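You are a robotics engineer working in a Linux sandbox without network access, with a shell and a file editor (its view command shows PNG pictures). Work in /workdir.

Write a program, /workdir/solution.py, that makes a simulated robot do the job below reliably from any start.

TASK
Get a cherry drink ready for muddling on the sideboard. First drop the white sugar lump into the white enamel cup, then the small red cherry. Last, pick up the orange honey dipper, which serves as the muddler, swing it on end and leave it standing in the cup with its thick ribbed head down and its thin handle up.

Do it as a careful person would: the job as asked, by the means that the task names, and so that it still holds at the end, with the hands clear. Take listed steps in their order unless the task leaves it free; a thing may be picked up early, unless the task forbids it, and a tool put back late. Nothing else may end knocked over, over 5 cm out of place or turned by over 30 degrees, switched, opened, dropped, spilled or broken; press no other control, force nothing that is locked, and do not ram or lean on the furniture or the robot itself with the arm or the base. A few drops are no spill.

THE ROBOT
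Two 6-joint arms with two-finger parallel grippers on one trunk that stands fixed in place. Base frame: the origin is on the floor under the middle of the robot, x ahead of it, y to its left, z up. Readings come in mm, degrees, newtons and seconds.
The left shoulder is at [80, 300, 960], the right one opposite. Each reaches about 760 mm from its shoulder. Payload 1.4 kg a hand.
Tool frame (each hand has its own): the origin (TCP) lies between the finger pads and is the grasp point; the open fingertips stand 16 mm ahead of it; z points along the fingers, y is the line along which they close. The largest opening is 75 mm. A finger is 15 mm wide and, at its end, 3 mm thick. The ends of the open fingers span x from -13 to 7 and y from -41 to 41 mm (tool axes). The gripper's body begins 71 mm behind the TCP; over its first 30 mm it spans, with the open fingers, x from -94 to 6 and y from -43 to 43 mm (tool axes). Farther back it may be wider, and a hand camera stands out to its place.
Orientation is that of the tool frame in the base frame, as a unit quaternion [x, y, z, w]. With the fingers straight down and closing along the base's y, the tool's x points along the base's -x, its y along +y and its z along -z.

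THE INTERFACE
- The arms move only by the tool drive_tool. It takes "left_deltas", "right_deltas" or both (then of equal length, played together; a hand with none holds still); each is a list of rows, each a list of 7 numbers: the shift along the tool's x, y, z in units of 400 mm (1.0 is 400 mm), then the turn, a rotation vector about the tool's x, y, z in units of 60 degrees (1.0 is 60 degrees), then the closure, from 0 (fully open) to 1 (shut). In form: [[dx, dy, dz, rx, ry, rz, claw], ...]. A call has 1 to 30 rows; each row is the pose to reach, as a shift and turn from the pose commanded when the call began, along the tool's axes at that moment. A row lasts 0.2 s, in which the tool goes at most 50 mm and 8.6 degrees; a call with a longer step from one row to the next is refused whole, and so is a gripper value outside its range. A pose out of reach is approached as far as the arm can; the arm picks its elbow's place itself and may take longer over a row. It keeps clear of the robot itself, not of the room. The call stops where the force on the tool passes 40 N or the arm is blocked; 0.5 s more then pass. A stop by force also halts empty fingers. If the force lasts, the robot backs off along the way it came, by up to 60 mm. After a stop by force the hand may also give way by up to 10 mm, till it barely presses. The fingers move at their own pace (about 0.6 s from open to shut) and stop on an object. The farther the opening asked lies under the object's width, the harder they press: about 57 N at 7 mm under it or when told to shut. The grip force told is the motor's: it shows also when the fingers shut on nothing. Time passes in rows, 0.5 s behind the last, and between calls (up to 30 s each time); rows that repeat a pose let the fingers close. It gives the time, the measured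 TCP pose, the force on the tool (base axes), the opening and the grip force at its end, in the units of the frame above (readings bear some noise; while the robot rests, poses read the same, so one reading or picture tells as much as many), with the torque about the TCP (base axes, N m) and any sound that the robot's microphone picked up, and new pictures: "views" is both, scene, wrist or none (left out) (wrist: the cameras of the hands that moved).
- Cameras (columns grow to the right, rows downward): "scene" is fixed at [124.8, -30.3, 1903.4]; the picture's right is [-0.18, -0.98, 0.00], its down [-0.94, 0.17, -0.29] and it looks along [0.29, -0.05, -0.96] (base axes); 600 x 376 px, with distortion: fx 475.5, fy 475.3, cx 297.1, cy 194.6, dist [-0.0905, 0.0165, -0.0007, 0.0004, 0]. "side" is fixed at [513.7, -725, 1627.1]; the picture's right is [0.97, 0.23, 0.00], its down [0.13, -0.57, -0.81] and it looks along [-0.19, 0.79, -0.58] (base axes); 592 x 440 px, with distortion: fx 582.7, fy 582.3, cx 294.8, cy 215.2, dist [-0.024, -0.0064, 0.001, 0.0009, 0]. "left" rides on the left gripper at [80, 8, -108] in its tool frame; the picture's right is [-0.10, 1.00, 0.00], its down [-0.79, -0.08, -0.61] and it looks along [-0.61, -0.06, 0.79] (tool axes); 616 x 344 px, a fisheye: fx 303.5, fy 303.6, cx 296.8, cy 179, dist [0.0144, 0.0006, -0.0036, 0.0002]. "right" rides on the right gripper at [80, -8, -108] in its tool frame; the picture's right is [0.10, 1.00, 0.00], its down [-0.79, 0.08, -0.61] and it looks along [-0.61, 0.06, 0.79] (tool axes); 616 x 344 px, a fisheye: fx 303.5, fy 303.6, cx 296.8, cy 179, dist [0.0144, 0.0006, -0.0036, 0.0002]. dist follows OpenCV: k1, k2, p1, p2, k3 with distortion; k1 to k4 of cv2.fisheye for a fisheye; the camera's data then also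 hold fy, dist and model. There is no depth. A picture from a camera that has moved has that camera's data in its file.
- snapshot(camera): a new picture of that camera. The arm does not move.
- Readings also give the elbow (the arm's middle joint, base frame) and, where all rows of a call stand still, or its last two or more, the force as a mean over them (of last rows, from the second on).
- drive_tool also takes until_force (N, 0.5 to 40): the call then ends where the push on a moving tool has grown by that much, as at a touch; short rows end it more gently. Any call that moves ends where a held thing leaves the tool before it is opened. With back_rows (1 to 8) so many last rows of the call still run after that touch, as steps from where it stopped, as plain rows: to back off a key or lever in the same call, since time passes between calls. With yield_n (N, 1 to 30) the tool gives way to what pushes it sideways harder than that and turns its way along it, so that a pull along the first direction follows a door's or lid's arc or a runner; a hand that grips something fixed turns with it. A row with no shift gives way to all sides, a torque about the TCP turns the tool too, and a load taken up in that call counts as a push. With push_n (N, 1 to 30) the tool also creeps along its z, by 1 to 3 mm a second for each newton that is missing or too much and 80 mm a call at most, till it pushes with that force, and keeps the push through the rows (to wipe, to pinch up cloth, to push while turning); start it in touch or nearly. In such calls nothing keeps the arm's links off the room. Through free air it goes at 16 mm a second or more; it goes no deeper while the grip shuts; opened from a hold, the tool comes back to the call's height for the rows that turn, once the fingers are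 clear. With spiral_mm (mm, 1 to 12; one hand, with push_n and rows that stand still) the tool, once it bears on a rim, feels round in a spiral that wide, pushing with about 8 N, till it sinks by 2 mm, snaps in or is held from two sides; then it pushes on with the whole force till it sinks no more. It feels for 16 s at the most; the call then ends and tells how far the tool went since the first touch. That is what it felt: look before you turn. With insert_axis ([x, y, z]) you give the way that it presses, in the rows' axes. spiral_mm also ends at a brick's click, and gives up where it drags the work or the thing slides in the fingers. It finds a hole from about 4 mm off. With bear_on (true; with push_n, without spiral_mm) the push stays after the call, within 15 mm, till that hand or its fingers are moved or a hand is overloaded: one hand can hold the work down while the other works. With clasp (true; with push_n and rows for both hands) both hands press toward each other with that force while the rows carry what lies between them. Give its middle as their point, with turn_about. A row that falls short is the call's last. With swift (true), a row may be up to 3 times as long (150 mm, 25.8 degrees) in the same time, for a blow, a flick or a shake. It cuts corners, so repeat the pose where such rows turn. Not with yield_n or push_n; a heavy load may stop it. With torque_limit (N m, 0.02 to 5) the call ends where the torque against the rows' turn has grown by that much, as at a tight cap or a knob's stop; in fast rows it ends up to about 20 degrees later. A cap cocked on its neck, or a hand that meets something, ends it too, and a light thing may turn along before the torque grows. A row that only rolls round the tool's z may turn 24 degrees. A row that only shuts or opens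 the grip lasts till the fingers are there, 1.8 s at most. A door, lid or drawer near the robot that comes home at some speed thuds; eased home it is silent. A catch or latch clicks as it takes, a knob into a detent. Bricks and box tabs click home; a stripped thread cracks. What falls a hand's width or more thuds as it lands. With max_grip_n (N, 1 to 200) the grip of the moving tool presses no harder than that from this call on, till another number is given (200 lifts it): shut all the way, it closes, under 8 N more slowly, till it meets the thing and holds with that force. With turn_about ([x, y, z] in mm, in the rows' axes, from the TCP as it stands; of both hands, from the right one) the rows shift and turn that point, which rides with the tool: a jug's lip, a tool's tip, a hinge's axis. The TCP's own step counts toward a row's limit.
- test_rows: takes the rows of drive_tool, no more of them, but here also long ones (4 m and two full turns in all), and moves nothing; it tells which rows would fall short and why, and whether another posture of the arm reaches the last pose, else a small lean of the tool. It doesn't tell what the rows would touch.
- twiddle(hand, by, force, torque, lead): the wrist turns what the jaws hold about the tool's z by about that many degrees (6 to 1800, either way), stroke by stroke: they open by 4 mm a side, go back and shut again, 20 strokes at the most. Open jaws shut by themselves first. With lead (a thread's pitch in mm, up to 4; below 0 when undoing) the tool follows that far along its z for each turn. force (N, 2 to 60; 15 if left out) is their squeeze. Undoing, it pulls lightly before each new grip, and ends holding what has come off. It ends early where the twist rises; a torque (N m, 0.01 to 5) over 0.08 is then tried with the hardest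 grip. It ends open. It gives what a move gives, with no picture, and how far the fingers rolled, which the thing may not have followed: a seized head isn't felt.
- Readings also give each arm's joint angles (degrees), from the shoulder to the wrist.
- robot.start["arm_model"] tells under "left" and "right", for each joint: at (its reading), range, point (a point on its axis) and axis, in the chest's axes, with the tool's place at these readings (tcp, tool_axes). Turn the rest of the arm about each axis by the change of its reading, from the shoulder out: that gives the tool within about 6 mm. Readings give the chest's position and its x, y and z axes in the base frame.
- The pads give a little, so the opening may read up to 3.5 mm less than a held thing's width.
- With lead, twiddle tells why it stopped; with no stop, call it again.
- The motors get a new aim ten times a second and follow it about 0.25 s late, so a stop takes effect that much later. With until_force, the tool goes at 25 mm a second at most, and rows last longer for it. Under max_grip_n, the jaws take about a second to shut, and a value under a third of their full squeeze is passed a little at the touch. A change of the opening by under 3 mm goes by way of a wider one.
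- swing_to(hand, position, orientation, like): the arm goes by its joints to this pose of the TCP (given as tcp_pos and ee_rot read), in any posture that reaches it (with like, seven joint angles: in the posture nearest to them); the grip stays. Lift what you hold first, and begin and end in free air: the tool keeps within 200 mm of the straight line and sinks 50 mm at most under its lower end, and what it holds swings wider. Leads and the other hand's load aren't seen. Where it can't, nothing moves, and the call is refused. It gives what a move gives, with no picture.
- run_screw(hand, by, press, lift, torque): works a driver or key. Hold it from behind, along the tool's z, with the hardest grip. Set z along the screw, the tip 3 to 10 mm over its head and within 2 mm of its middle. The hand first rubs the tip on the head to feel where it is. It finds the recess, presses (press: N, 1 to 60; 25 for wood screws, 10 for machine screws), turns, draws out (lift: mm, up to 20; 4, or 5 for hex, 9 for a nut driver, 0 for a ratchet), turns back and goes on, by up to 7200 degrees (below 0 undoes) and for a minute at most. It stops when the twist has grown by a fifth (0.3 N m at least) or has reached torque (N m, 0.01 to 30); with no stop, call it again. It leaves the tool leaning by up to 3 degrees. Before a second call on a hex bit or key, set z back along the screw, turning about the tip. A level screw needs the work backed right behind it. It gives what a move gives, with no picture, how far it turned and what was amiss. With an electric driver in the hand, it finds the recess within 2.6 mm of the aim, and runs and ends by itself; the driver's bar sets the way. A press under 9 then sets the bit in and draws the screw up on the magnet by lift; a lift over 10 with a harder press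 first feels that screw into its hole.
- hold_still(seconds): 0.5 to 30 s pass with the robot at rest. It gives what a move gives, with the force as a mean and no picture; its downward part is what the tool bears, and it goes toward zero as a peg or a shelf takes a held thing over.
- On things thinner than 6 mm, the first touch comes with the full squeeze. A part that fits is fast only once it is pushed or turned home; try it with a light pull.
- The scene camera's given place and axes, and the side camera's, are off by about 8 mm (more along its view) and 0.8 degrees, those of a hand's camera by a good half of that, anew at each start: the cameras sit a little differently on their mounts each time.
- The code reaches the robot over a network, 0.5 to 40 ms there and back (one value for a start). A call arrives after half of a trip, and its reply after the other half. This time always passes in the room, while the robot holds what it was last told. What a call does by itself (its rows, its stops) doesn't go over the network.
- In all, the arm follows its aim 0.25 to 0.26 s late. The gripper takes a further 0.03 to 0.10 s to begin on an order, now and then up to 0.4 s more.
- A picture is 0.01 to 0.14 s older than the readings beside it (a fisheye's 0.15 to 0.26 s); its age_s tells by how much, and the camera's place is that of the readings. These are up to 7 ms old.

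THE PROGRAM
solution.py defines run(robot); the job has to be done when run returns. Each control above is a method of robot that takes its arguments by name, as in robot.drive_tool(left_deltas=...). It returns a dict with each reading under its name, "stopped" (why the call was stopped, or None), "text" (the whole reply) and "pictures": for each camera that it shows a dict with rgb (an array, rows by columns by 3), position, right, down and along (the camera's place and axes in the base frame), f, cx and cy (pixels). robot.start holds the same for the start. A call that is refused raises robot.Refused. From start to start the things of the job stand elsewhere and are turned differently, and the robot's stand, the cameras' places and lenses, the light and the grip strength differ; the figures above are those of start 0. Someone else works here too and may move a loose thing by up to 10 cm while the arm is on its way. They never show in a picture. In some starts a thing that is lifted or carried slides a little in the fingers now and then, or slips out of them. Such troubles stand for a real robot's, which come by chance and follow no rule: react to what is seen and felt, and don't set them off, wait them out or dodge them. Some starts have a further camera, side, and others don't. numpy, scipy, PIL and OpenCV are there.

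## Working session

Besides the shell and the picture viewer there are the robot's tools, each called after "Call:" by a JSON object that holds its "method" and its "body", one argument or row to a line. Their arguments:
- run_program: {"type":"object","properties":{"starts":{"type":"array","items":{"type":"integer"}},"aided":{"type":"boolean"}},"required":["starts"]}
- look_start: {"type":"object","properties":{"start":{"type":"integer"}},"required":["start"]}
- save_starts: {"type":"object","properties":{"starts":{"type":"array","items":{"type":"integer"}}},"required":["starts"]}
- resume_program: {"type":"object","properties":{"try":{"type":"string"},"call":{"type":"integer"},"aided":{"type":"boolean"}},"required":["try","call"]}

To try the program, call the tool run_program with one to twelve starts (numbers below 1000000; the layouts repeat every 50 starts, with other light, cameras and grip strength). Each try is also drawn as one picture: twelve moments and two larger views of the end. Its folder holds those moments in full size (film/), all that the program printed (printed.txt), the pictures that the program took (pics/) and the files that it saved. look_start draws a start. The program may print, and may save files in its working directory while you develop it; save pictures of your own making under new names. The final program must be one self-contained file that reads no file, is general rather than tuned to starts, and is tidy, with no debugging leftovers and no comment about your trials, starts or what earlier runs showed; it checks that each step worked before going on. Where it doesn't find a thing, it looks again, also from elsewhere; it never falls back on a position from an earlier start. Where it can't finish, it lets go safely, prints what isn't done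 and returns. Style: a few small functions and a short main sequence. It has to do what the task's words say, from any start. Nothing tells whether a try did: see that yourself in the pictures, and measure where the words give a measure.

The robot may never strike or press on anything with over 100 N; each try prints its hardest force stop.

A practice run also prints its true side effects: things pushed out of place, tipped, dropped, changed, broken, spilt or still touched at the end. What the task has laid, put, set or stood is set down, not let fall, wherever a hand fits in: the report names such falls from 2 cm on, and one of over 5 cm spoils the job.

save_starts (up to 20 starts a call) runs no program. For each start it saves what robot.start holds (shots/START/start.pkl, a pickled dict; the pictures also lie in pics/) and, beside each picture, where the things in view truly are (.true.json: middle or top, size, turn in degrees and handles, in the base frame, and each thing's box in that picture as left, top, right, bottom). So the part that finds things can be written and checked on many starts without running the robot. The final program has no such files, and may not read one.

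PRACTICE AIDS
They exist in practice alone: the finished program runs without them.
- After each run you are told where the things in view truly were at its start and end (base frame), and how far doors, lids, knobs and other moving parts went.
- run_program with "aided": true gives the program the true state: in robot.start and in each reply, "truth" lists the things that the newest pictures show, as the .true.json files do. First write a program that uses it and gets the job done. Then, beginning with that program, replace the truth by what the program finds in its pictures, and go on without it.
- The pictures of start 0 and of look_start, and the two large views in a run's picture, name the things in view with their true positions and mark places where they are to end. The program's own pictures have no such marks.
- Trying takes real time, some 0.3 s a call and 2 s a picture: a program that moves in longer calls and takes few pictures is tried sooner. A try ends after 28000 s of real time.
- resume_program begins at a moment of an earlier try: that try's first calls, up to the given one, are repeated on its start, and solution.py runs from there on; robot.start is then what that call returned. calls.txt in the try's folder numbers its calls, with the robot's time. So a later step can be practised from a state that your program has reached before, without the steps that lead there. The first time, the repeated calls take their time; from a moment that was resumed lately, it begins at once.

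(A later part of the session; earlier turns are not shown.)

```bash
cd /workdir; cat dev/p1_geo.py dev/p2_see.py
```

```text
"""Drop the sugar lump and the cherry into the cup, then stand the honey dipper in it, head down.

Units are mm, degrees and newtons. A pose is a 4x4 matrix in the base frame, and most
functions take whole arrays of poses. The arms and cameras are not quite where they are
read, so a Kalman filter learns their errors along with the places of the things.
"""
from collections import namedtuple
from copy import copy, deepcopy
from functools import partial

import cv2
import numpy as np
from scipy.ndimage import binary_erosion, binary_opening, gaussian_filter1d, map_coordinates
from scipy.optimize import least_squares
from scipy.spatial import cKDTree
from scipy.spatial.transform import Rotation

SUGAR, CHERRY, CUP, DIPPER = "sugar lump", "cherry", "cup", "honey dipper"
HANDS = ("left", "right")
SIDE, OTHER = {"left": 1, "right": -1}, {"left": "right", "right": "left"}
UP = np.array([0.0, 0.0, 1.0])
TABLE, FLOOR, RIM = 890.0, 895.0, 960.0  # heights of the sideboard and of the cup's floor and rim
DEPTH = 450.0  # of the sideboard, from its front edge to the wall
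WORK_AREA = np.array([[290.0, -450.0], [900.0, 450.0]])


# ---------------------------------------------------------------- poses and kinematics

def shift(x=0.0, y=0.0, z=0.0):
    xyz = np.stack(np.broadcast_arrays(x, y, z), -1)
    pose = np.tile(np.eye(4), xyz.shape[:-1] + (1, 1))
    pose[..., :3, 3] = xyz
    return pose


def turn(axis, degrees):
    a = np.radians(degrees)
    i, j = {"x": (1, 2), "y": (2, 0), "z": (0, 1)}[axis]
    pose = np.tile(np.eye(4), np.shape(a) + (1, 1))
    pose[..., i, i] = pose[..., j, j] = np.cos(a)
    pose[..., j, i], pose[..., i, j] = np.sin(a), -np.sin(a)
    return pose


def placed(pose, position):
    """The pose's orientation at another position."""
    out = shift(*np.moveaxis(np.asarray(position, float), -1, 0)) @ pose
    out[..., :3, 3] = position
    return out


def nudged(pose, change):
    """The pose shifted by change[:3] and turned about its origin by the rotation vector change[3:]."""
    out = pose.copy()
    out[:3, :3] = Rotation.from_rotvec(change[3:], degrees=True).as_matrix() @ pose[:3, :3]
    out[:3, 3] += change[:3]
    return out


def difference(start, end):
    """The change that nudges one pose into another."""
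    spin = Rotation.from_matrix(end[:3, :3] @ start[:3, :3].T).as_rotvec(degrees=True)
    return np.r_[end[:3, 3] - start[:3, 3], spin]


def apply(pose, points):
    return np.asarray(points, float) @ np.swapaxes(pose[..., :3, :3], -1, -2) + pose[..., None, :3, 3]


def grid(*axes):
    return [a.ravel() for a in np.meshgrid(*axes, indexing="ij")]


def unit(vector):
    return vector / np.linalg.norm(vector, axis=-1, keepdims=True)


def heading(vector):
    return np.degrees(np.arctan2(vector[..., 1], vector[..., 0]))


def wrapped(degrees, period=360):
    return (degrees + period / 2) % period - period / 2


def attitude(yaw, tilt, bank=0.0):
    """A hand facing `yaw`, its fingers swung forward from straight down by `tilt`."""
    return turn("z", yaw) @ turn("x", bank) @ turn("y", 180 - np.asarray(tilt))


UPPER_ARM, FOREARM, WRIST = 264.0, 252.3, 74.0
WRIST_TO_TCP = shift(44, 0, 166)
JOINT_RANGE = np.array([[-100, -60, 14, -74, -88, -118], [100, 110, 161, 101.7, 88, 118]])


def arm_base(hand):
    return np.array([60.0, 300.0 * SIDE[hand], 960.0])


def home(hand):
    """Where the wrist of an idle arm stays."""
    return np.array([210.0, 290.0 * SIDE[hand], 1215.0])


def pose_at(hand, joints):
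    base, shoulder, elbow, pitch, yaw, roll = np.moveaxis(joints, -1, 0)
    return (shift(*arm_base(hand)) @ turn("z", base) @ shift(20) @ turn("y", shoulder) @ shift(z=UPPER_ARM)
            @ turn("y", elbow) @ shift(z=FOREARM) @ turn("y", pitch) @ shift(z=WRIST)
            @ turn("x", yaw) @ turn("z", roll) @ WRIST_TO_TCP)


def joints_for(hand, pose):
    """Joint angles for a pose. Beyond reach, the elbow comes out straight."""
    wrist = shift(*-arm_base(hand)) @ pose @ np.linalg.inv(WRIST_TO_TCP)
    base = heading(wrist[..., :3, 3])
    w = turn("z", -base) @ wrist
    pitch = np.arctan2(w[..., 0, 2], w[..., 2, 2]) % (2 * np.pi)
    out, up = w[..., 0, 3] - 20 - WRIST * np.sin(pitch), w[..., 2, 3] - WRIST * np.cos(pitch)
    elbow = np.arccos(np.clip((out**2 + up**2 - UPPER_ARM**2 - FOREARM**2) / (2 * UPPER_ARM * FOREARM), -1, 1))
    shoulder = np.arctan2(out, up) - np.arctan2(FOREARM * np.sin(elbow), UPPER_ARM + FOREARM * np.cos(elbow))
    yaw, roll = -np.arcsin(np.clip(w[..., 1, 2], -1, 1)), np.arctan2(w[..., 1, 0], w[..., 1, 1])
    return np.degrees(np.stack([np.radians(base), shoulder, elbow, pitch - shoulder - elbow, yaw, roll], -1))


# ---------------------------------------------------------------- shapes

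def rings(*sections):
    """Points on circles round the z axis, each given as (radius, z)."""
    a = np.radians(np.arange(0, 360, 12))
    return np.vstack([np.c_[r * np.cos(a), r * np.sin(a), np.full(len(a), z)] for r, z in sections])


def box(xs, ys, zs):
    return np.stack(grid(xs, ys, zs), -1).astype(float)


def chain(*corners, step=7):
    """Points along the lines from corner to corner."""
    corners = np.array(corners, float)
    return np.vstack([np.linspace(a, b, int(np.linalg.norm(b - a) / step) + 2) for a, b in zip(corners, corners[1:])])


HEAD, HANDLE = 26.0, 74.0  # from the middle of the dipper's head to the head's faces, and to the handle's end
SHAPES = {  # convex parts
    SUGAR: [box([-9, 9], [-13.5, 13.5], [-6, 6])],
    CHERRY: [rings(*[(11.2 * np.cos(a), 10.5 * np.sin(a)) for a in np.linspace(-1.4, 1.4, 13)])],
    CUP: [rings((32, -35), (39.7, 35))],
    DIPPER: [rings((16.2, -HEAD), (16.2, HEAD)), rings((4.7, HEAD), (4.7, HANDLE))],
}
SURFACES = {
    SUGAR: box([-9, 0, 9], [-13.5, 0, 13.5], [-6, 6]),
    CHERRY: SHAPES[CHERRY][0][::7],
    CUP: rings(*np.linspace((31, -35), (38.5, 35), 11)),
    DIPPER: np.vstack([rings(*np.linspace((16, -HEAD), (16, HEAD), 7))[::2], chain((0, 0, -HEAD), (0, 0, HANDLE))]),
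}
POSTURES = {  # the ways a thing can rest on the sideboard
    SUGAR: [turn("z", a) @ lie for lie in (np.eye(4), turn("y", 90), turn("x", 90)) for a in range(0, 180, 15)],
    CHERRY: [np.eye(4)],
    CUP: [np.eye(4)],
    DIPPER: [turn("z", a) @ turn("y", 90) for a in range(0, 360, 10)] + [np.eye(4)],
}
ABOVE_CUP = rings((45, 50), (55, 85))  # where the handle of the dipper shows, in the cup's frame
CELLS = np.stack(np.meshgrid(*[np.arange(*span, 7) for span in WORK_AREA.T], TABLE + 15, indexing="ij"), -1)[:, :, 0]


def resting_height(name, pose):
    return TABLE - np.min(SHAPES[name][0] @ pose[2, :3])


def on_end(name, pose):
    return name == DIPPER and pose[2, 2] > 0.7


def finger(side, opening):
    """Points along the edges of one finger, in the tool frame."""
    pad = chain((6, 0, -68), (6, 0, 16), (-5, 0, 16), (-58, 0, -36), (-97, 0, -52), (-97, 0, -68))
    back = chain((6, 26, -68), (6, 26, -55), (6, 7, -3), (6, 3, 16), (-5, 3, 16), (-58, 12, -40), (-97, 20, -55))
    ribs = chain((6, 7, -3), (-24, 5, -3), (6, 13, -20), (-42, 9, -20), (6, 19, -36), (-58, 12, -40), (6, 26, -55), step=10)
    return (np.vstack([pad, back, ribs]) + [0, opening / 2, 0]) * [1, side, 1]


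PALM = box(np.linspace(-94, 6, 7), np.linspace(-45, 45, 7), [-69, -100])
CAMERA_MOUNT = {hand: np.array([80.0, 8.0 * SIDE[hand], -108.0]) for hand in HANDS}
FINGERTIP = np.array([5.5, 1.7, 15.5])  # the corner that a hand's camera sees outermost, from the pad's plane


def hand_parts(hand, opening):
    """Points on the fingers, the palm, the camera and the wrist of a hand, in the tool frame."""
    camera = apply(shift(*CAMERA_MOUNT[hand]) @ turn("y", -37.5), box([-12, 12], [-13, 13], [-24, 0]))
    camera = np.vstack([camera, chain(camera.mean(0), (-15, 0, -120), step=12)])
    wrist = rings((40, -120), (50, -170), (60, -240))[::3] + [-44, 0, 0]
    return [finger(1, opening), finger(-1, opening), PALM, camera, wrist]


def links(hand, pose):
    """The corners of boxes round the upper arm, the forearm and the wrist's link."""
    base, *bends = joints_for(hand, pose)[:4]
    ends = [shift(*arm_base(hand)) @ turn("z", base) @ shift(20)]
    for bend, length in zip(bends, (UPPER_ARM, FOREARM, WRIST)):
        ends.append(ends[-1] @ turn("y", bend) @ shift(z=length))
    return [apply(np.array(pair), box(*[[-42, 42]] * 3)).reshape(-1, 3) for pair in zip(ends, ends[1:])]

# ---------------------------------------------------------------- pictures

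Sighting = namedtuple("Sighting", "pose support")
LEAST_SUPPORT = {SUGAR: 0.7, CUP: 0.6, CHERRY: 0.4, DIPPER: 0.5}  # the share of a silhouette that must lie on edges
HUES = {  # the ranges of a thing's redness and yellowness, as logarithms of colour ratios
    SUGAR: [(-1, 0.4), (-1, 0.22)],
    CUP: [(-1, 0.5), (-1, 0.22)],
    CHERRY: [(0.7, 4), (-3, -0.34)],
    DIPPER: [(0.35, 1.5), (0.23, 3)],
}


class View:
    """A picture, with the pose its camera truly had and a mask of what is hidden in it."""

    def __init__(self, picture, pose):
        self.pose, self.fisheye = pose, picture["model"] == "fisheye"
        self.matrix = np.array([[picture["f"], 0, picture["cx"]], [0, picture["fy"], picture["cy"]], [0, 0, 1.0]])
        self.dist = np.array(picture["dist"], float)
        self.rgb = picture["rgb"].astype(np.float32)
        self.hidden = np.zeros(self.rgb.shape[:2], np.uint8)
        r, g, b = cv2.split(np.log(cv2.GaussianBlur(self.rgb, (0, 0), 0.7) + 4))
        self.wood = (r - g > 0.36) & (r > 3.3)
        pale, red, yellow = 1.4 * g - r, r + b - 2 * g, 1.6 * g - b - 0.6 * r
        self.light, self.hues, self.yellow = g, (r - g, yellow), yellow - np.median(yellow)
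        self.likeness = {SUGAR: pale, CUP: pale, CHERRY: red, DIPPER: (r + g) / 2 - b if self.fisheye else 0.3 * g - red}

    def range_to(self, pose):
        return np.linalg.norm(pose[:3, 3] - self.pose[:3, 3])

    def pixels(self, points):
        local = apply(np.linalg.inv(self.pose), points)
        local[..., 2] = np.maximum(local[..., 2], 0.4 * np.hypot(local[..., 0], local[..., 1]) + 1e-6)
        lens = cv2.fisheye if self.fisheye else cv2
        uv = lens.projectPoints(local.reshape(-1, 1, 3), np.zeros(3), np.zeros(3), self.matrix, self.dist)[0]
        return uv.reshape(local.shape[:-1] + (2,))

    def rays(self, uv):
        lens = cv2.fisheye if self.fisheye else cv2
        flat = lens.undistortPoints(np.reshape(uv, (-1, 1, 2)).astype(float), self.matrix, self.dist)[:, 0]
        return unit(np.c_[flat, np.ones(len(flat))] @ self.pose[:3, :3].T)

    def at_height(self, uv, z):
        rays = self.rays(uv)
        return self.pose[:3, 3] + rays * (z - self.pose[2, 3]) / np.minimum(rays[:, 2:], -1e-6)

    def hide(self, points):
        ahead = points[(points - self.pose[:3, 3]) @ self.pose[:3, 2] > 0]
        if len(ahead):
            hull = cv2.convexHull(self.pixels(ahead).round().astype(np.int32))
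            cv2.fillConvexPoly(self.hidden, hull, 1)
            cv2.polylines(self.hidden, [hull], True, 1, 5)

    def hide_thing(self, name, pose):
        for part in SHAPES[name]:
            self.hide(apply(pose, part))

    def fall(self, name, inner, outer):
        """How much a thing's colour falls off from the inner points to the outer ones."""
        fall = sample(self.likeness[name], inner) - sample(self.likeness[name], outer)
        if name == CUP and self.fisheye:  # it may be lighter or darker than the wall behind it
            (light, red), (wall, tint) = ([sample(a, uv) for a in (self.light, self.hues[0])] for uv in (inner, outer))
            step = (abs(light - wall) + 2 * abs(red - tint)) * (np.maximum(red, tint) < 0.36)
            fall = np.maximum(fall, np.minimum(step, 0.3))
        return np.clip(fall, -0.6, 0.6)

    def shows(self, uv):
        return sample(1 - self.hidden, uv, 0) > 0


def sample(image, uv, order=1):
    return map_coordinates(image, [uv[..., 1], uv[..., 0]], order=order, mode="nearest" if order else "constant")


def outline(view, name, pose):
    """Points on a thing's silhouette: in its own frame, in the picture, and their outward normals."""
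    parts = [view.pixels(apply(pose, part)).astype(np.float32) for part in SHAPES[name]]
    hulls = [cv2.convexHull(uv, returnPoints=False)[:, 0] for uv in parts]
    rows = []
    for part, uv, hull in zip(SHAPES[name], parts, hulls):
        loop = np.r_[hull, hull[0]]
        sides = np.diff(uv[loop], axis=0)
        along = np.r_[0, np.cumsum(np.linalg.norm(sides, axis=1) + 1e-6)]
        stops = np.linspace(0, along[-1], int(np.clip(along[-1] / 2.5, 20, 70)), endpoint=False)
        points = np.stack([np.interp(stops, along, column) for column in part[loop].T], -1)
        sides = (sides / np.diff(along)[:, None])[np.searchsorted(along, stops, "right") - 1]
        others = [u[h] for u, h in zip(parts, hulls) if u is not uv]
        for point, pixel, side in zip(points, view.pixels(apply(pose, points)), sides):
            if not rows or all(cv2.pointPolygonTest(other, tuple(pixel), True) < -1 for other in others):
                rows.append([*point, *pixel, side[1], -side[0]])
    return np.split(np.array(rows), [3, 5], axis=1)


def visible(view, name, pose):
    """The share of a thing's silhouette that the picture shows."""
    return view.shows(outline(view, name, pose)[1]).mean()


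def slide(view, name, pose, radius):
    """Slide a silhouette over the picture to where it stands out most; gives that contrast and pose."""
    _, uv, normals = outline(view, name, pose)
    steps = np.linspace(-radius, radius, 2 * int(np.clip(radius / 2, 3, 20)) + 1)
    shifts = np.stack(grid(steps, steps), -1)
    spots, across = uv + shifts[:, None], normals * np.clip(np.ptp(uv, axis=0).max() / 20, 1.5, 4)
    shown = view.shows(spots)
    contrast = (view.fall(name, spots - across, spots + across) * shown).mean(1) / np.maximum(shown.mean(1), 0.55)
    ray = view.rays(view.pixels([pose[:3, 3]]) + shifts[contrast.argmax()])[0]
    return contrast.max(), placed(pose, view.pose[:3, 3] + ray * view.range_to(pose))


def edges(view, name, uv, normals, reach):
    """The thing's edge along each normal, and whether there is one."""
    offsets = np.arange(-reach - 2.5, reach + 2.6, 0.5)
    lines = uv[:, None] + offsets[:, None] * normals[:, None]
    colours = np.stack([sample(channel, lines) for channel in cv2.split(view.rgb)], -1)
    slope = np.linalg.norm(gaussian_filter1d(colours, 1.6, axis=1, order=1), axis=2)[:, 4:-4]
    fall = np.maximum(view.fall(name, lines[:, :-8], lines[:, 8:]), 0)
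    best = (np.sqrt(slope) * fall).argmax(1)
    weights = slope * (abs(np.arange(slope.shape[1]) - best[:, None]) <= 3)
    weights = np.maximum(weights - weights.max(1, keepdims=True) / 2, 1e-9)
    found = uv + normals * (weights @ offsets[4:-4] / weights.sum(1))[:, None]
    return found, (fall[np.arange(len(uv)), best] > 0.15) & view.shows(found + 2 * normals)


def align(view, name, pose, freedom):
    """Fit a silhouette to the edges. Each row of `freedom` is a likely change of the pose."""
    x = np.zeros(len(freedom))
    for reach in (6, 3, 2):
        points, uv, normals = outline(view, name, nudged(pose, x @ freedom))
        found, good = edges(view, name, uv, normals, reach)
        if good.sum() < 10:
            return Sighting(pose, 0.0)

        def misfit(x):
            moved = view.pixels(apply(nudged(pose, x @ freedom), points[good]))
            return np.r_[np.arcsinh(((moved - found[good]) * normals[good]).sum(1)), x]

        fit = least_squares(misfit, x, max_nfev=12)
        x = fit.x
    close = abs(fit.fun[:good.sum()]) < 1.25
    return Sighting(nudged(pose, x @ freedom), close.sum() / max(view.shows(uv).sum(), len(uv) / 2))


def match(view, name, pose, radius):
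    """The best fit of a thing that rests on the sideboard near this pose, in doubt turned as it is."""
    contrast, pose = slide(view, name, pose, radius)
    loose = 0.02 * view.range_to(pose)
    freedom = np.diag([loose, loose, loose, 0, 0, 10.0 * (len(POSTURES[name]) > 1)])
    freedom = freedom[freedom.any(1)]
    tries = [slide(view, name, placed(posture, pose[:3, 3]), 5) for posture in POSTURES[name]]
    gains = [gain - 0.01 * max(resting_height(name, other) - resting_height(name, pose), 0) for gain, other in tries]
    fits = [align(view, name, pose, freedom)]
    if max(gains) > contrast + 0.03:
        fits.append(align(view, name, tries[np.argmax(gains)][1], freedom))
    return fits[-1] if fits[-1].support > max(fits[0].support, 0.5) else fits[0]


def yellow_within(view, parts):
    """How much yellower than the picture the pixels are that these convex parts cover."""
    mask = np.zeros_like(view.hidden)
    for part in parts:
        cv2.fillConvexPoly(mask, cv2.convexHull(np.int32(16 * view.pixels(part))), 1, shift=4)
    return view.yellow[mask > view.hidden]


def slipped(held, swing, x=0.0, z=0.0):
    """The dipper's pose in a hand after it has swung about the gripped end of its handle, and slid."""
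    pivot = shift(*apply(held, [[0, 0, HANDLE_END.along]])[0])
    return shift(x, 0, z) @ pivot @ turn("y", swing) @ np.linalg.inv(pivot) @ held


def match_held(views, tool, held):
    """The dipper's pose in a hand that best covers what is yellow in the pictures."""
    def score(change):
        parts = [apply(tool @ slipped(held, *change), part * [0.94, 0.94, 1]) for part in SHAPES[DIPPER]]
        covers = [yellow_within(view, parts) for view in views]
        likely = 1 - np.sum(np.square(change / [160, 45, 45]))
        return likely * np.prod([4 + max(cover.sum(), 0) / np.sqrt(len(cover) + 50) for cover in covers])

    best = max(box(range(-90, 91, 6), [-7, 0, 7], [-7, 0, 7]), key=score)
    for step in (4, 3, 2, 1, 1):
        best = max(best + box(*[[-step, 0, step]] * 3), key=score)
    return slipped(held, *best)


def blobs(view, name):
    """Places on the sideboard where a patch has about the colour and size of the thing."""
    likeness, posture = view.likeness[name], POSTURES[name][0]
    plain = np.median(likeness[view.wood]) if view.wood.any() else 0.0
    places = []
    for level in (0.35, 0.55, 0.8):
        mask = (likeness > plain + level) & (view.hidden == 0)
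        _, _, stats, centres = cv2.connectedComponentsWithStats(mask.astype(np.uint8))
        for area, place in zip(stats[1:, 4], view.at_height(centres, resting_height(name, posture))[1:]):
            if area < 8 or (place[:2] < WORK_AREA[0]).any() or (place[:2] > WORK_AREA[1]).any():
                continue
            shape = view.pixels(apply(placed(posture, place), SHAPES[name][0])).astype(np.float32)
            new = all(np.linalg.norm(place - other) > 8 for other in places)
            if new and 0.3 < area / (cv2.contourArea(cv2.convexHull(shape)) + 1) < 2.2:
                places.append(place)
    return places


def around(view, name, pose):
    """Pixels on a ring round a thing."""
    _, uv, normals = outline(view, name, pose)
    return uv + normals * np.clip(np.ptp(uv, axis=0).max() / 4, 4, 12)


def wood_around(view, name, pose):
    return np.mean(sample(np.uint8(view.wood > view.hidden), around(view, name, pose), 0))


def core(view, name, pose):
    """Pixels well inside a thing's silhouette, as far as the picture shows them."""
    uv = view.pixels(apply(pose, SURFACES[name] * (0.85 if name == CUP else 0.55)))
    return uv[view.shows(uv)]


def has_colour(view, name, pose):
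    hues = [sample(hue, core(view, name, pose)) for hue in view.hues]
    red, yellow = [np.median(sample(hue, around(view, name, pose))) for hue in view.hues]
    if name in (SUGAR, CUP):  # in a shadow, white takes on the tint of the wood
        hues[0] -= max(red - 0.7, 0)
    elif name == DIPPER:  # its orange is only a little yellower than the wood
        hues[1] -= yellow
    return all(len(hue) and low < np.median(hue) < high for hue, (low, high) in zip(hues, HUES[name]))


def is_bare(view, name, pose):
    """Whether the picture shows wood where a thing should be."""
    wood = sample(np.uint8(view.wood), core(view, name, pose), 0)
    return len(wood) > 0.4 * len(SURFACES[name]) and wood.mean() > 0.8 and not has_colour(view, name, pose)


def detect(view, name, front):
    """Search all of the sideboard, from its front edge on, for a thing."""
    best, least = None, 0.62 if name in (SUGAR, CUP) else 0.45
    for place in blobs(view, name):
        pose = placed(POSTURES[name][0], place)
        if place[0] > front - 30 and wood_around(view, name, pose) > 0.3:
            seen = match(view, name, pose, 5)
            score = seen.support * wood_around(view, name, seen.pose)
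            if score > least and has_colour(view, name, seen.pose):
                best, least = seen, score
    return best


def pale_and_bare(view):
    """Which cells of the work area the picture shows as something pale, and which as bare wood all round."""
    uv = view.pixels(CELLS)
    wood, shown = sample(view.wood.astype(np.uint8), uv, 0) > 0, view.shows(uv)
    pale = sample(view.rgb[..., 1], uv) > 1.6 * np.median(view.rgb[..., 1][view.wood])
    return pale & shown & ~wood, binary_erosion(wood & shown, np.ones((3, 3)))


def front_edge(view):
    """How far ahead the sideboard begins, told from where its dark top meets the pale wall."""
    xs = np.arange(680, 960, 4)
    uv = view.pixels(box(xs, range(-300, 301, 20), [TABLE])).reshape(len(xs), -1, 2)
    shade, shown = np.log(sample(view.rgb[..., 1], uv) + 4), view.shows(uv)
    return xs[2 + ((shade[4:] - shade[:-4]) * shown[4:] * shown[:-4]).mean(1).argmax()] - DEPTH


def cherry_side(view, cup):
    """The way from the cup's axis to the cherry in it. If it does not show, it lies behind the near wall."""
    spots = apply(cup, rings(*[(radius, -20) for radius in (5, 12, 19, 26)]))
    red = sample(view.likeness[CHERRY], view.pixels(spots)) > 0.6
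    return unit(((spots[red].mean(0) if red.any() else view.pose[:3, 3]) - cup[:3, 3])[:2] + 1e-6)


def fingertip_offset(view, tips):
    """How far the camera must be shifted for these fingertips to lie where the picture has them."""
    green, seen = view.rgb[..., 1], []
    for u, v in view.pixels(tips):
        window = cv2.getRectSubPix(green, (81, 71), (u, v))
        window = cv2.resize(window, None, fx=4, fy=4, interpolation=cv2.INTER_CUBIC)
        dark, light = np.percentile(window, [3, 70])
        _, labels, stats, _ = cv2.connectedComponentsWithStats((window < (dark + light) / 2).astype(np.uint8))
        if light < 2 * dark or len(stats) < 2:
            return None
        rows, columns = np.nonzero(labels == 1 + stats[1:, 4].argmax())
        seen.append([u - 40.4 + columns[rows < rows.min() + 6].mean() / 4, v - 35.5 + rows.min() / 4])
    fit = least_squares(lambda offset: (view.pixels(tips - offset) - seen).ravel(), np.zeros(3))
    return fit.x if abs(fit.fun).max() < 3 and np.linalg.norm(fit.x) < 25 else None
```

```bash
cd /workdir; cat dev/p3_map.py dev/p4_arm.py
```

```text
# ---------------------------------------------------------------- what is where

class Map:
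    """A Kalman filter over the arms' joint errors, the scene camera's errors and the things' places."""

    SLOTS = {"left": slice(0, 6), "right": slice(6, 12), "scene": slice(12, 18),
             SUGAR: slice(18, 21), CHERRY: slice(21, 24), CUP: slice(24, 27), DIPPER: slice(27, 30)}

    def __init__(self):
        self.x = np.r_[np.zeros(18), [600, 0, 925] * 4]
        self.cov = np.diag(np.r_[[1.5] * 12, [9] * 3, [0.7] * 3, [0] * 12] ** 2)
        self.resting = {}  # the things known to rest on the sideboard, with their orientations

    def true(self, part, read, x=None):
        """The true pose of a hand or of the scene camera that is read at this pose."""
        error = (self.x if x is None else x)[self.SLOTS[part]]
        if part not in HANDS:
            return nudged(read, error)
        joints = joints_for(part, read)
        return pose_at(part, joints + error) @ np.linalg.inv(pose_at(part, joints)) @ read

    def pose(self, name):
        return placed(self.resting.get(name, np.eye(4)), self.x[self.SLOTS[name]])

    def put(self, name, pose, doubt):
        """Forget where a thing was, and believe it near this pose."""
        slot = self.SLOTS[name]
        self.resting[name] = pose
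        self.x[slot] = [pose[0, 3], pose[1, 3], resting_height(name, pose)]
        self.cov[slot] = self.cov[:, slot] = 0
        self.cov[slot, slot] = np.diag([doubt, doubt, 0.5]) ** 2

    def loosen(self, part, spread):
        self.cov[self.SLOTS[part], self.SLOTS[part]] += np.diag(np.square(spread))

    def update(self, predict, measured, noise):
        """Take in a measurement, unless it is too far from what predict(x) expects."""
        expected = predict(self.x)
        slopes = np.transpose([predict(self.x + step) - expected for step in np.eye(len(self.x)) / 100]) * 100
        weight = np.linalg.inv(slopes @ self.cov @ slopes.T + noise)
        surprise = measured - expected
        if surprise @ weight @ surprise > 25:
            return False
        gain = self.cov @ slopes.T @ weight
        self.x += gain @ surprise
        self.cov -= gain @ slopes @ self.cov
        return True

    def sighted(self, name, seen, view, camera_pose):
        """Take in a sighting from a camera whose pose is camera_pose(x). Tells if the thing is where it was."""
        slot, distance = self.SLOTS[name], view.range_to(seen.pose)
        local = apply(np.linalg.inv(view.pose), [seen.pose[:3, 3]])[0]
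        across = (0.5 + 0.002 * distance) / seen.support * (1.5 if name == CHERRY else 1)
        noise = across**2 * np.eye(3) + np.outer(local, local) * (0.012 + distance / 15000 if name == CUP else 0.2) ** 2

        def predict(x):
            return apply(np.linalg.inv(camera_pose(x)), [x[slot]])[0]

        if name in self.resting:
            self.resting[name], self.x[slot][2] = seen.pose, resting_height(name, seen.pose)
            self.loosen(name, [0.3, 0.3, 0])
            if self.update(predict, local, noise):
                return True
        self.put(name, seen.pose, 60)
        self.update(predict, local, noise)
        return False


# ---------------------------------------------------------------- the robot

class Setback(Exception):
    """A step did not work out; it may be tried again."""


Load = namedtuple("Load", "hand name pose grip")  # a thing in a hand, its pose in the tool frame, how it was taken


class Cell:
    """The robot, with what it has learnt of itself and of the things."""

    def __init__(self, robot):
        self.robot, self.state, self.map = robot, dict(robot.start), Map()
        self.opening = dict.fromkeys(HANDS, 75.0)
        self.aim = {hand: self.joints(hand) for hand in HANDS}  # the joint angles that are commanded
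        self.camera_offset, self.learnt = {}, set()
        self.pale, self.bare = np.zeros((2,) + CELLS.shape[:2], bool)
        self.front = WORK_AREA[0, 0]  # the sideboard's front edge
        self.views, self.tried = {}, []  # the latest picture of each camera, and the grips tried so far
        self.load, self.missing = None, set(SHAPES)
        self.in_cup = {}  # the things believed to be in the cup, and whether they were let go there on purpose
        self.cherry_side = np.zeros(2)  # the way from the cup's axis to the cherry in it
        self.cup_home = None  # where the cup stood, if it had to be shifted

    def read(self, hand):
        pose = shift(*self.state[hand + "_tcp_pos"])
        pose[:3, :3] = Rotation.from_quat(self.state[hand + "_ee_rot"]).as_matrix()
        return pose

    def pose(self, hand):
        return self.map.true(hand, self.read(hand))

    def width(self, hand):
        return self.state[hand + "_gripper_width"]

    def holds(self, hand):
        return self.load is not None and self.load.hand == hand

    def grips(self, hand, site):
        return abs(self.width(hand) - site.width) < site.width / 2 + 1

    def ceiling(self):
        """The height above which a hand may travel."""
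        standing = DIPPER in self.in_cup or DIPPER in self.map.resting and on_end(DIPPER, self.map.pose(DIPPER))
        return RIM + (75 if standing else 24)

    def forget(self, name):
        self.map.resting.pop(name, None)
        self.missing.add(name)

    def carried(self, hand):
        """Points all over a hand and wherever its load may hang, in the tool frame."""
        parts = hand_parts(hand, self.width(hand))
        if self.holds(hand):
            swings = (-35, 0, 35) if self.load.grip.site == HANDLE_END else (0,)
            parts += [apply(slipped(self.load.pose, swing), SURFACES[self.load.name]) for swing in swings]
        return np.vstack(parts)

    def joints(self, hand):
        return joints_for(hand, self.read(hand))

    def call(self, control, **arguments):
        try:
            self.state.update(getattr(self.robot, control)(**arguments))
        except self.robot.Refused as refusal:
            raise Setback(refusal)

    def drive(self, hand, path, **options):
        """Move a hand through these poses, a row each. Tells why it was stopped, if it was."""
        before, moves = self.joints(hand), joints_for(hand, np.array(path)) - joints_for(hand, self.pose(hand))
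        aims = np.clip(self.aim[hand] + moves, *JOINT_RANGE)
        steps = np.linalg.inv(pose_at(hand, self.aim[hand])) @ pose_at(hand, aims)
        turns = Rotation.from_matrix(steps[:, :3, :3]).as_rotvec(degrees=True)
        rows = np.c_[steps[:, :3, 3] / 400, turns / 60, np.full(len(steps), 1 - self.opening[hand] / 75)]
        self.call("drive_tool", **{hand + "_deltas": rows.tolist()}, **options)
        self.aim[hand] = self.joints(hand) if self.state["stopped"] else aims[-1]
        self.map.loosen(hand, 0.05 * np.sqrt(abs(self.joints(hand) - before)))
        return self.state["stopped"]

    def restate_aim(self, hand):
        """Give an arm its aim outright, since rows only ever add to it."""
        aim = pose_at(hand, self.aim[hand])
        self.call("swing_to", hand=hand, position=aim[:3, 3].tolist(), like=list(self.state[hand + "_joint angles"]),
                  orientation=Rotation.from_matrix(aim[:3, :3]).as_quat().tolist())

    def follow(self, hand, path, **options):
        stopped = self.drive(hand, path, **options)
        if stopped:
            raise Setback(stopped)
        if self.holds(hand) and not self.grips(hand, self.load.grip.site):
            raise Setback(f"the {self.load.name} has slipped out")

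    def reach(self, hand, goal, tolerance=4.0, step=20):
        """Go straight to a pose and make up for what the soft joints fall short, unless the hand is held up."""
        for gain in (1, 0.8, 0.8, 0.6):
            start = self.pose(hand)
            if separation(start, goal) < tolerance:
                return
            self.follow(hand, line(start, nudged(start, gain * difference(start, goal)), step))
            if separation(self.read(hand), pose_at(hand, self.aim[hand])) > 45:
                self.relax(hand)
                raise Setback(f"the {hand} hand is held up")

    def lower(self, hand, goal):
        """Lower a load till it bears on something, and leave it there with hardly any push."""
        self.follow(hand, line(self.pose(hand), goal, 6))
        self.relax(hand)

    def relax(self, hand):
        """Take back most of the command that the hand has not followed."""
        lead = self.aim[hand] - self.joints(hand)
        self.follow(hand, line(self.pose(hand), pose_at(hand, joints_for(hand, self.pose(hand)) - 0.7 * lead), 20))

    def rise(self, hand):
        """Lift a hand till it is above everything on the sideboard."""
        start = self.pose(hand)
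        goal = lifted(hand, start, self.carried(hand), self.ceiling() + 5)
        if goal[2, 3] > start[2, 3] + 15:
            self.follow(hand, line(start, goal, 20))
            self.reach(hand, goal, 16)

    def travel(self, hand, goal):
        """Swing a hand over everything to a pose, or to the lowest safe one above it."""
        self.rise(hand)
        self.restate_aim(hand)
        for _ in range(3):
            path = arc(hand, self.pose(hand), goal, self.carried(hand), self.ceiling())
            self.follow(hand, path[:30])
            if len(path) <= 30:
                return self.reach(hand, path[-1], 12)

    def set_opening(self, hand, opening, **options):
        self.opening[hand] = float(np.clip(opening, 0, 75))
        self.drive(hand, [self.pose(hand)], **options)

    def view(self, camera):
        """A new picture, and its camera's true pose as a function of the filter's state."""
        if camera in HANDS:
            self.call("hold_still", seconds=0.5)
        self.call("snapshot", camera=camera)
        picture = self.state["pictures"][camera]
        told = shift(*picture["position"])
        told[:3, :3] = np.transpose([picture["right"], picture["down"], picture["along"]])
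        read = self.read(camera) if camera in HANDS else told
        mount = shift(*self.camera_offset.get(camera, np.zeros(3))) @ np.linalg.inv(read) @ told

        def camera_pose(x):
            return self.map.true(camera, read, x) @ mount

        view = View(picture, camera_pose(self.map.x))
        for hand in HANDS:
            parts = [apply(self.pose(hand), part) for part in hand_parts(hand, self.width(hand))]
            for part in parts[:3] if camera == hand else parts + links(hand, self.pose(hand)) * (camera == "scene"):
                view.hide(part)
        return view, camera_pose

    def look(self, *cameras):
        """Bring the map up to date with new pictures; gives the things that are seen where expected."""
        confirmed, views = set(), {camera: self.view(camera) for camera in cameras}
        if self.load and self.load.grip.site == HANDLE_END and set(HANDS) <= set(views):
            held = match_held([views[hand][0] for hand in HANDS], self.pose(self.load.hand), self.load.pose)
            self.load = self.load._replace(pose=held)
        for camera, (view, camera_pose) in views.items():
            view.pose = camera_pose(self.map.x)
            if self.load:
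                view.hide_thing(self.load.name, self.pose(self.load.hand) @ self.load.pose)
            for name in sorted(self.map.resting, key=lambda name: view.range_to(self.map.pose(name))):
                if self.track(name, view, camera_pose):
                    confirmed.add(name)
                view.pose = camera_pose(self.map.x)
                if name not in self.missing:
                    view.hide_thing(name, self.map.pose(name))
            if DIPPER in self.in_cup:
                view.hide(apply(self.map.pose(CUP), ABOVE_CUP))
            for name in sorted(self.missing):
                seen = detect(view, name, self.front)
                if seen:
                    self.map.sighted(name, seen, view, camera_pose)
                    self.missing.discard(name)
                    view.hide_thing(name, seen.pose)
            pale, bare = pale_and_bare(view)
            self.pale |= pale & (camera == "scene")
            self.bare |= bare
            self.views[camera] = view
        return confirmed

    def clutter(self):
        """Columns of points over the pale patches that no picture has shown to be wood."""
        cells = CELLS[binary_opening(self.pale & ~self.bare, np.ones((3, 3)))]
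        cells = cells[(cells[:, 0] > self.front - 20) | (abs(cells[:, 1]) > 220)]
        return np.vstack([cells + [0, 0, z] for z in (-10, 0, 10, 20, 30)])

    def track(self, name, view, camera_pose):
        """Look for a thing where it should be, and note it as missing if that place is bare."""
        expected = self.map.pose(name)
        if visible(view, name, expected) > 0.55:
            seen = match(view, name, expected, 36 if view.fisheye else 12)
            shown = visible(view, name, seen.pose)
            if seen.support > LEAST_SUPPORT[name] and shown > 0.45 and has_colour(view, name, seen.pose):
                if view.fisheye and view.range_to(expected) > 270:  # too flat a view to tell how it is turned
                    seen = seen._replace(pose=placed(expected, seen.pose[:3, 3]))
                if name == CUP and not view.fisheye and shown > 0.9:
                    self.cherry_side = cherry_side(view, seen.pose)
                self.missing.discard(name)
                return self.map.sighted(name, seen, view, camera_pose)
            if name == CUP and wood_around(view, name, expected) > 0.65:
                self.missing.add(name)
        if is_bare(view, name, expected):
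            self.missing.add(name)
        return False
```

```bash
cd /workdir; cat dev/p5_plan.py
```

```text
# ---------------------------------------------------------------- planning

HOVER = 92.0  # the height from which a hand comes down on a thing
DETOUR = 8.0  # the cost of setting a thing down on its way and gripping it anew
PAD_TIP, PAD_AXIS = np.array([0.5, 0, 16]), np.array([0.375, 0, 0.927])  # the middle line of the wedge-shaped pads

# Where a thing is gripped, and how: `skews` are the angles that the pads may make with its length.
Site = namedtuple("Site", "along width opening depth skews force cost", defaults=[0])
HANDLE_END = Site(along=61, width=9.4, opening=28, depth=8, skews=(0, 0), force=40)
SITES = {
    SUGAR: [Site(along=0, width=22, opening=52, depth=0, skews=(0, 90), force=14)],
    CHERRY: [Site(along=0, width=22, opening=50, depth=4, skews=(0, 90), force=12)],
    CUP: [Site(along=0, width=3, opening=32, depth=14, skews=(0, 90), force=15)],
    DIPPER: [HANDLE_END,
             Site(along=0, width=31, opening=60, depth=7, skews=(0, 40), force=25),
             Site(along=-14, width=31, opening=60, depth=7, skews=(0, 40), force=25, cost=1),
             Site(along=0, width=52, opening=75, depth=-12, skews=(70, 90), force=25, cost=2)],  # on the head's faces
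}
Grip = namedtuple("Grip", "cost hand site pose thing direct")  # the poses of the hand and of the thing it takes


def separation(start, end):
    """How far two poses are apart, a degree counting as a millimetre."""
    change = difference(start, end)
    return max(np.linalg.norm(change[:3]), np.linalg.norm(change[3:]))


def line(start, end, step):
    change = difference(start, end)
    count = int(min(max(np.linalg.norm(change[:3]) / step, np.linalg.norm(change[3:]) / 5), 29)) + 1
    return [nudged(start, change * (i + 1) / count) for i in range(count)]


def within_reach(hand, poses):
    """The poses, with the fingers swung forward and drawn toward the arm's base as far as it takes."""
    for _ in range(60):
        base, _, elbow, pitch = np.moveaxis(joints_for(hand, poses)[..., :4], -1, 0)
        stretched, awkward = elbow < 22, (elbow < 22) | (pitch > 94)
        if not awkward.any():
            break
        swung = turn("z", base) @ turn("y", -1.0 * awkward) @ turn("z", -base) @ poses
        poses = placed(swung, poses[..., :3, 3] - 2 * stretched[..., None] * turn("z", base)[..., :3, 0])
    return poses


def drawn_in(hand, poses):
    """The poses, those at full stretch a few millimetres nearer to the arm's base."""
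    base, _, elbow = joints_for(hand, poses)[:, :3].T
    return placed(poses, poses[:, :3, 3] - np.clip(10 - elbow / 2, 0, 6)[:, None] * turn("z", base)[:, :3, 0])


def lifted(hand, poses, points, height):
    """The nearest poses within reach that have these points of the tool above a height."""
    for _ in range(3):
        lack = height - apply(poses, points)[..., 2].min(-1)
        poses = within_reach(hand, shift(z=np.maximum(lack, 0)) @ poses)
    return poses


def arc(hand, start, goal, points, height):
    """The way from pose to pose by the joints, with these points of the tool kept above a height."""
    poses = pose_at(hand, np.linspace(joints_for(hand, start), joints_for(hand, goal), 200))
    poses, path = lifted(hand, poses, points, height), [start]
    for pose in poses:
        change = difference(path[-1], pose)
        if np.linalg.norm(change[:3]) > 28 or np.linalg.norm(change[3:]) > 5.5:
            path += line(path[-1], pose, 40) if len(path) == 1 else [pose]
    return path[1:] + [poses[-1]]


def raised(hand, poses, height):
    """The poses drawn back by a height, midway between straight up and the way the fingers came."""
    across = poses[..., :3, 1]
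    away = UP - across * across[..., 2:] - poses[..., :3, 2]
    return within_reach(hand, placed(poses, poses[..., :3, 3] + away * height / away[..., 2:]))


def strain(hand, poses):
    """How near the poses bring an arm to its limits: 0 is at ease, infinite is beyond them."""
    joints = joints_for(hand, poses)
    room = np.minimum(joints - JOINT_RANGE[0], JOINT_RANGE[1] - joints).min(-1)
    wrists, idle = apply(poses, [[-44, 0, -166]])[..., 0, :2], home(OTHER[hand])[:2]
    cramped = np.linalg.norm(poses[..., :2, 3] - arm_base(hand)[:2], axis=-1) < 240
    cramped |= np.linalg.norm(poses[..., :2, 3] - idle, axis=-1) < 240
    cramped |= np.linalg.norm(wrists - idle * [1.3, 0.8], axis=-1) < 215
    return np.where((room > 0) & ~cramped, (np.maximum(26 - room, 0) / 16) ** 2 + np.maximum(7 - room, 0), np.inf)


def cup_gap(cell, points, hollow=True):
    """How far points are from the cup's wall or, if it does not count as hollow, from all of it."""
    x, y, z = np.moveaxis(points - cell.map.pose(CUP)[:3, 3], -1, 0)
    out = np.hypot(x, y) - np.interp(z, (-35, 35), (31, 38.5))
    return np.hypot(out if hollow else np.maximum(out, 0), np.maximum(z - 35, 0))


def surroundings(cell, besides):
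    """Points on the clutter and on the things that rest on the sideboard, but for the cup and one more thing."""
    things = [apply(cell.map.pose(name), SURFACES[name]) for name in cell.map.resting if name not in (besides, CUP)]
    return np.vstack([cell.clutter(), *things])


def obstacles(cell, besides, *more):
    """A function that tells how far points are from the surroundings of a thing and from the cup."""
    tree = cKDTree(np.vstack([surroundings(cell, besides), *more]))

    def gaps(points):
        return np.minimum(tree.query(points, distance_upper_bound=20)[0], cup_gap(cell, points, besides == CUP))

    return gaps


def crowding(gaps, poses, points, comfort=20):
    """How near these points of the tool come to the obstacles, and how far they stick out beside the robot."""
    points = apply(poses, points)
    gap = gaps(points).min(-1)
    outside = (abs(points[..., 1]) * (points[..., 0] > 180)).max(-1) - 340
    cost = (3 * np.maximum(comfort - gap, 0) / comfort) ** 2 + np.maximum(outside, 0) / 15
    return np.where((gap > 4) & (points[..., 2].min(-1) > TABLE - 3), cost, np.inf)


def approach(hand, gaps, poses, opening):
    """How crowded the way down to these poses is."""
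    points = np.vstack(hand_parts(hand, opening))
    way = [poses] + [raised(hand, poses, height) for height in (20, 45, 70, HOVER)]
    return np.max([crowding(gaps, above, points) for above in way], axis=0) + strain(hand, way[-1]) / 10


def cheapest(costs, more_cost):
    """The least total cost and its index; the costly part is only worked out where it can matter."""
    best, order = (np.inf, 0), np.argsort(costs)
    for batch in np.split(order, range(60, len(order), 60)):
        if not len(batch) or costs[batch[0]] >= best[0]:
            break
        totals = costs[batch] + more_cost(batch)
        best = min(best, (totals.min(), batch[totals.argmin()]))
    return best


def length_axis(name, pose):
    return pose[:3, 2] if name == DIPPER else pose[:3, 1 if abs(pose[2, 1]) < 0.7 else 0]


def footing(name, pose):
    """The level frame at a thing's middle, with x along its length if it lies."""
    return shift(*pose[:3, 3]) @ turn("z", 0 if on_end(name, pose) else heading(length_axis(name, pose)))


def grips(hand, name, site, pose):
    """Ways to grip a resting thing, in its level frame, and how awkward they are."""
    yaws = np.arange(0, 360, 10 if name == DIPPER else 15)
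    if name == CUP:  # one finger on either side of its wall
        yaw, tilt, side = grid(yaws, np.arange(10, 51, 4), (-1, 1))
        wall = turn("z", yaw) @ shift(0, 37 * side, 35 - site.depth)
        return wall @ attitude(0, tilt, -6 * side) @ shift(*-PAD_TIP), ((tilt - 22) / 20) ** 2
    if on_end(name, pose):
        yaw, tilt, bank = grid(yaws, np.arange(40, 93, 4), [0])
        poses, costs = shift(z=site.along), ((tilt - 75) / 45) ** 2
    else:
        skews, around_axis = abs(wrapped(yaws, 180)), name == DIPPER and site.skews[0] == 0
        banks = np.arange(-40, 41, 5) if around_axis else np.arange(-16, 17, 8)
        yaw, tilt, bank = grid(yaws[skews == np.clip(skews, *site.skews)], np.r_[-32:52:4, 52:59:2], banks)
        poses, costs = shift(site.along), ((tilt - 15) / 45) ** 2 + (bank / (25 if around_axis else 8)) ** 2 + site.cost
        costs += ((wrapped(yaw, 90) / 20) ** 2 + 0.3 * (abs(wrapped(yaw, 180)) > 45)) * (name != CHERRY)
    poses = poses @ attitude(yaw, tilt, bank) @ shift(*-PAD_TIP)
    points = np.vstack(hand_parts(hand, site.opening))
    heights, sink = apply(poses, points)[..., 2] + pose[2, 3] - TABLE - 1, np.maximum(-poses[:, 2, :3] @ PAD_AXIS, 0.01)
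    deepest, safe = [(heights - doubt * np.linalg.norm(points - PAD_TIP, axis=1)).min(1) / sink for doubt in (0, 0.035)]
    depth = np.minimum(np.maximum(safe, np.minimum(deepest, site.depth - 1)), site.depth + 6)
    costs += (np.maximum(site.depth - safe, 0) / 3) ** 2
    fits = depth > site.depth - 5
    return (poses @ shift(*np.outer(PAD_AXIS, depth)))[fits], costs[fits]


def over_rim(poses):
    return shift(z=RIM + 30 - poses[..., 2, 3]) @ poses


def best_drop(cell, hand, name, opening):
    """The cost and the pose for letting go as deep in the cup as the fingers fit, the cherry beside the sugar."""
    cup = cell.map.pose(CUP)[:3, 3]
    yaws = heading(cup - arm_base(hand)) + np.arange(-30, 31, 15)
    yaw, tilt, far, z = grid(yaws, np.arange(10, 76, 5), (-7, 0, 6, 12), np.arange(916, 966, 6))
    poses = shift(*cup[:2], z) @ turn("z", yaw) @ shift(far) @ attitude(0, tilt) @ shift(*4 * PAD_AXIS - PAD_TIP)
    points = np.vstack(hand_parts(hand, opening))
    costs = (z - 916) / 8 + abs(far - (12 if name == SUGAR else -7)) / 5
    costs += strain(hand, poses) + strain(hand, over_rim(poses)) / 2
    cost, best = cheapest(costs, lambda batch: crowding(partial(cup_gap, cell), poses[batch], points, 14))
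    return cost, poses[best]


def best_stands(cell, hand, held, spot):
    """For poses of the dipper in a hand, the costs and the hand's poses for standing it on a spot in the cup."""
    poses = shift(*spot, FLOOR + HEAD) @ turn("z", np.arange(0, 360, 8)) @ np.linalg.inv(held)[:, None]
    costs = (strain(hand, poses) + strain(hand, shift(z=RIM + 12 - FLOOR) @ poses)) / 2
    costs, poses = costs.min(1), poses[np.arange(len(held)), costs.argmin(1)]
    return costs + crowding(partial(cup_gap, cell), poses, np.vstack(hand_parts(hand, 16))), poses


def ways_to_cup(cell, hand, name, site, pose):
    """The grips in a resting thing's level frame, their costs, and the cost of going on to the cup with each."""
    poses, costs = grips(hand, name, site, pose)
    if name in (SUGAR, CHERRY):
        onward = best_drop(cell, hand, name, 32)[0] / 3
    elif site == HANDLE_END:
        held = np.linalg.inv(footing(name, pose) @ poses) @ pose
        onward = best_stands(cell, hand, held, cell.map.pose(CUP)[:2, 3])[0]
    else:
        onward = np.inf
    return poses, costs, np.broadcast_to(onward, costs.shape)


def best_grip(cell, name):
    """The best grip: one that goes on to the cup, or else one to set the thing down in a handier place."""
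    pose, options = cell.map.pose(name), []
    for site in SITES[name][:1 if on_end(name, pose) else None]:
        head = [apply(pose, SHAPES[DIPPER][0])] if site == HANDLE_END else []
        gaps = obstacles(cell, name, *head)
        for hand in HANDS:
            poses, costs, onward = ways_to_cup(cell, hand, name, site, pose)
            poses = drawn_in(hand, footing(name, pose) @ poses)
            costs += strain(hand, poses) + np.minimum(onward, DETOUR)
            for tried in cell.tried:
                costs += 3 * (tried.hand == hand) * (abs(poses - tried.pose) < [0.3, 0.3, 0.3, 15]).all((1, 2))
            cost, best = cheapest(costs, lambda batch: approach(hand, gaps, poses[batch], site.opening))
            options.append(Grip(cost, hand, site, poses[best], pose, onward[best] < DETOUR))
    return min(options, key=lambda option: option.cost)


def choose_grip(cell, name):
    grip = best_grip(cell, name)
    if np.isinf(grip.cost):
        raise Setback(f"no hand can get at the {name}")
    return grip


def best_cup_place(cell, name):
    """The place for the cup, close to its own, that best clears the way to a thing, if any does."""
    trial, options = copy(cell), []
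    trial.map = deepcopy(cell.map)
    for place in apply(cell.cup_home, rings((36, 0))[::2]):
        trial.map.put(CUP, shift(*place), 1)
        if place[0] > cell.front + 50 and (cup_gap(trial, surroundings(cell, CUP), hollow=False) > 6).all():
            options.append((best_grip(trial, name).cost, place))
    cost, place = min(options, key=lambda option: option[0], default=(np.inf, None))
    return place if np.isfinite(cost) else None


def handy_places(cell, rest):
    """The cost and the hand's pose for setting the load down in this posture, so that a hand can take it on."""
    hand, name, held, grip = cell.load
    site, gaps = SITES[name][0], obstacles(cell, name)
    x, y, yaw = grid(cell.front + np.arange(60, 211, 25), np.arange(-210, 211, 30), np.arange(0, 360, 15))
    places = shift(x, y, rest[2, 3]) @ turn("z", yaw)
    poses = places @ np.linalg.inv(footing(name, rest)) @ rest @ np.linalg.inv(held)
    onward, takers = 12 + x / 50, poses.copy()
    reachable = np.flatnonzero(np.isfinite(strain(hand, poses)))
    for taker in HANDS:
        takes, costs, to_cup = ways_to_cup(cell, taker, name, site, rest)
        few = np.argsort(costs + to_cup)[:100]
        takes = places[reachable, None] @ takes[few]
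        totals = (costs + to_cup)[few] + strain(taker, takes)
        better = totals.min(1) < onward[reachable]
        onward[reachable[better]], takers[reachable[better]] = totals.min(1)[better], takes[better, totals.argmin(1)[better]]

    def room(batch):
        roomy = crowding(gaps, places[batch], SURFACES[CUP][::9] * [2, 1, 0] + [20, 0, 0])
        return roomy + approach(hand, gaps, poses[batch], grip.site.opening) + approach(hand, gaps, takers[batch], site.opening)

    cost, best = cheapest(onward + strain(hand, poses), room)
    return cost, poses[best]


def choose_handier_place(cell):
    """The hand's pose for setting its load down: as it lay or, where that is handier, on end."""
    _, name, _, grip = cell.load
    rests = [grip.thing] + [shift(z=TABLE + HEAD)] * (grip.site == HANDLE_END)
    cost, pose = min((handy_places(cell, rest) for rest in rests), key=lambda option: option[0])
    if np.isinf(cost):
        raise Setback(f"there is no place to set the {name} down")
    return pose
```

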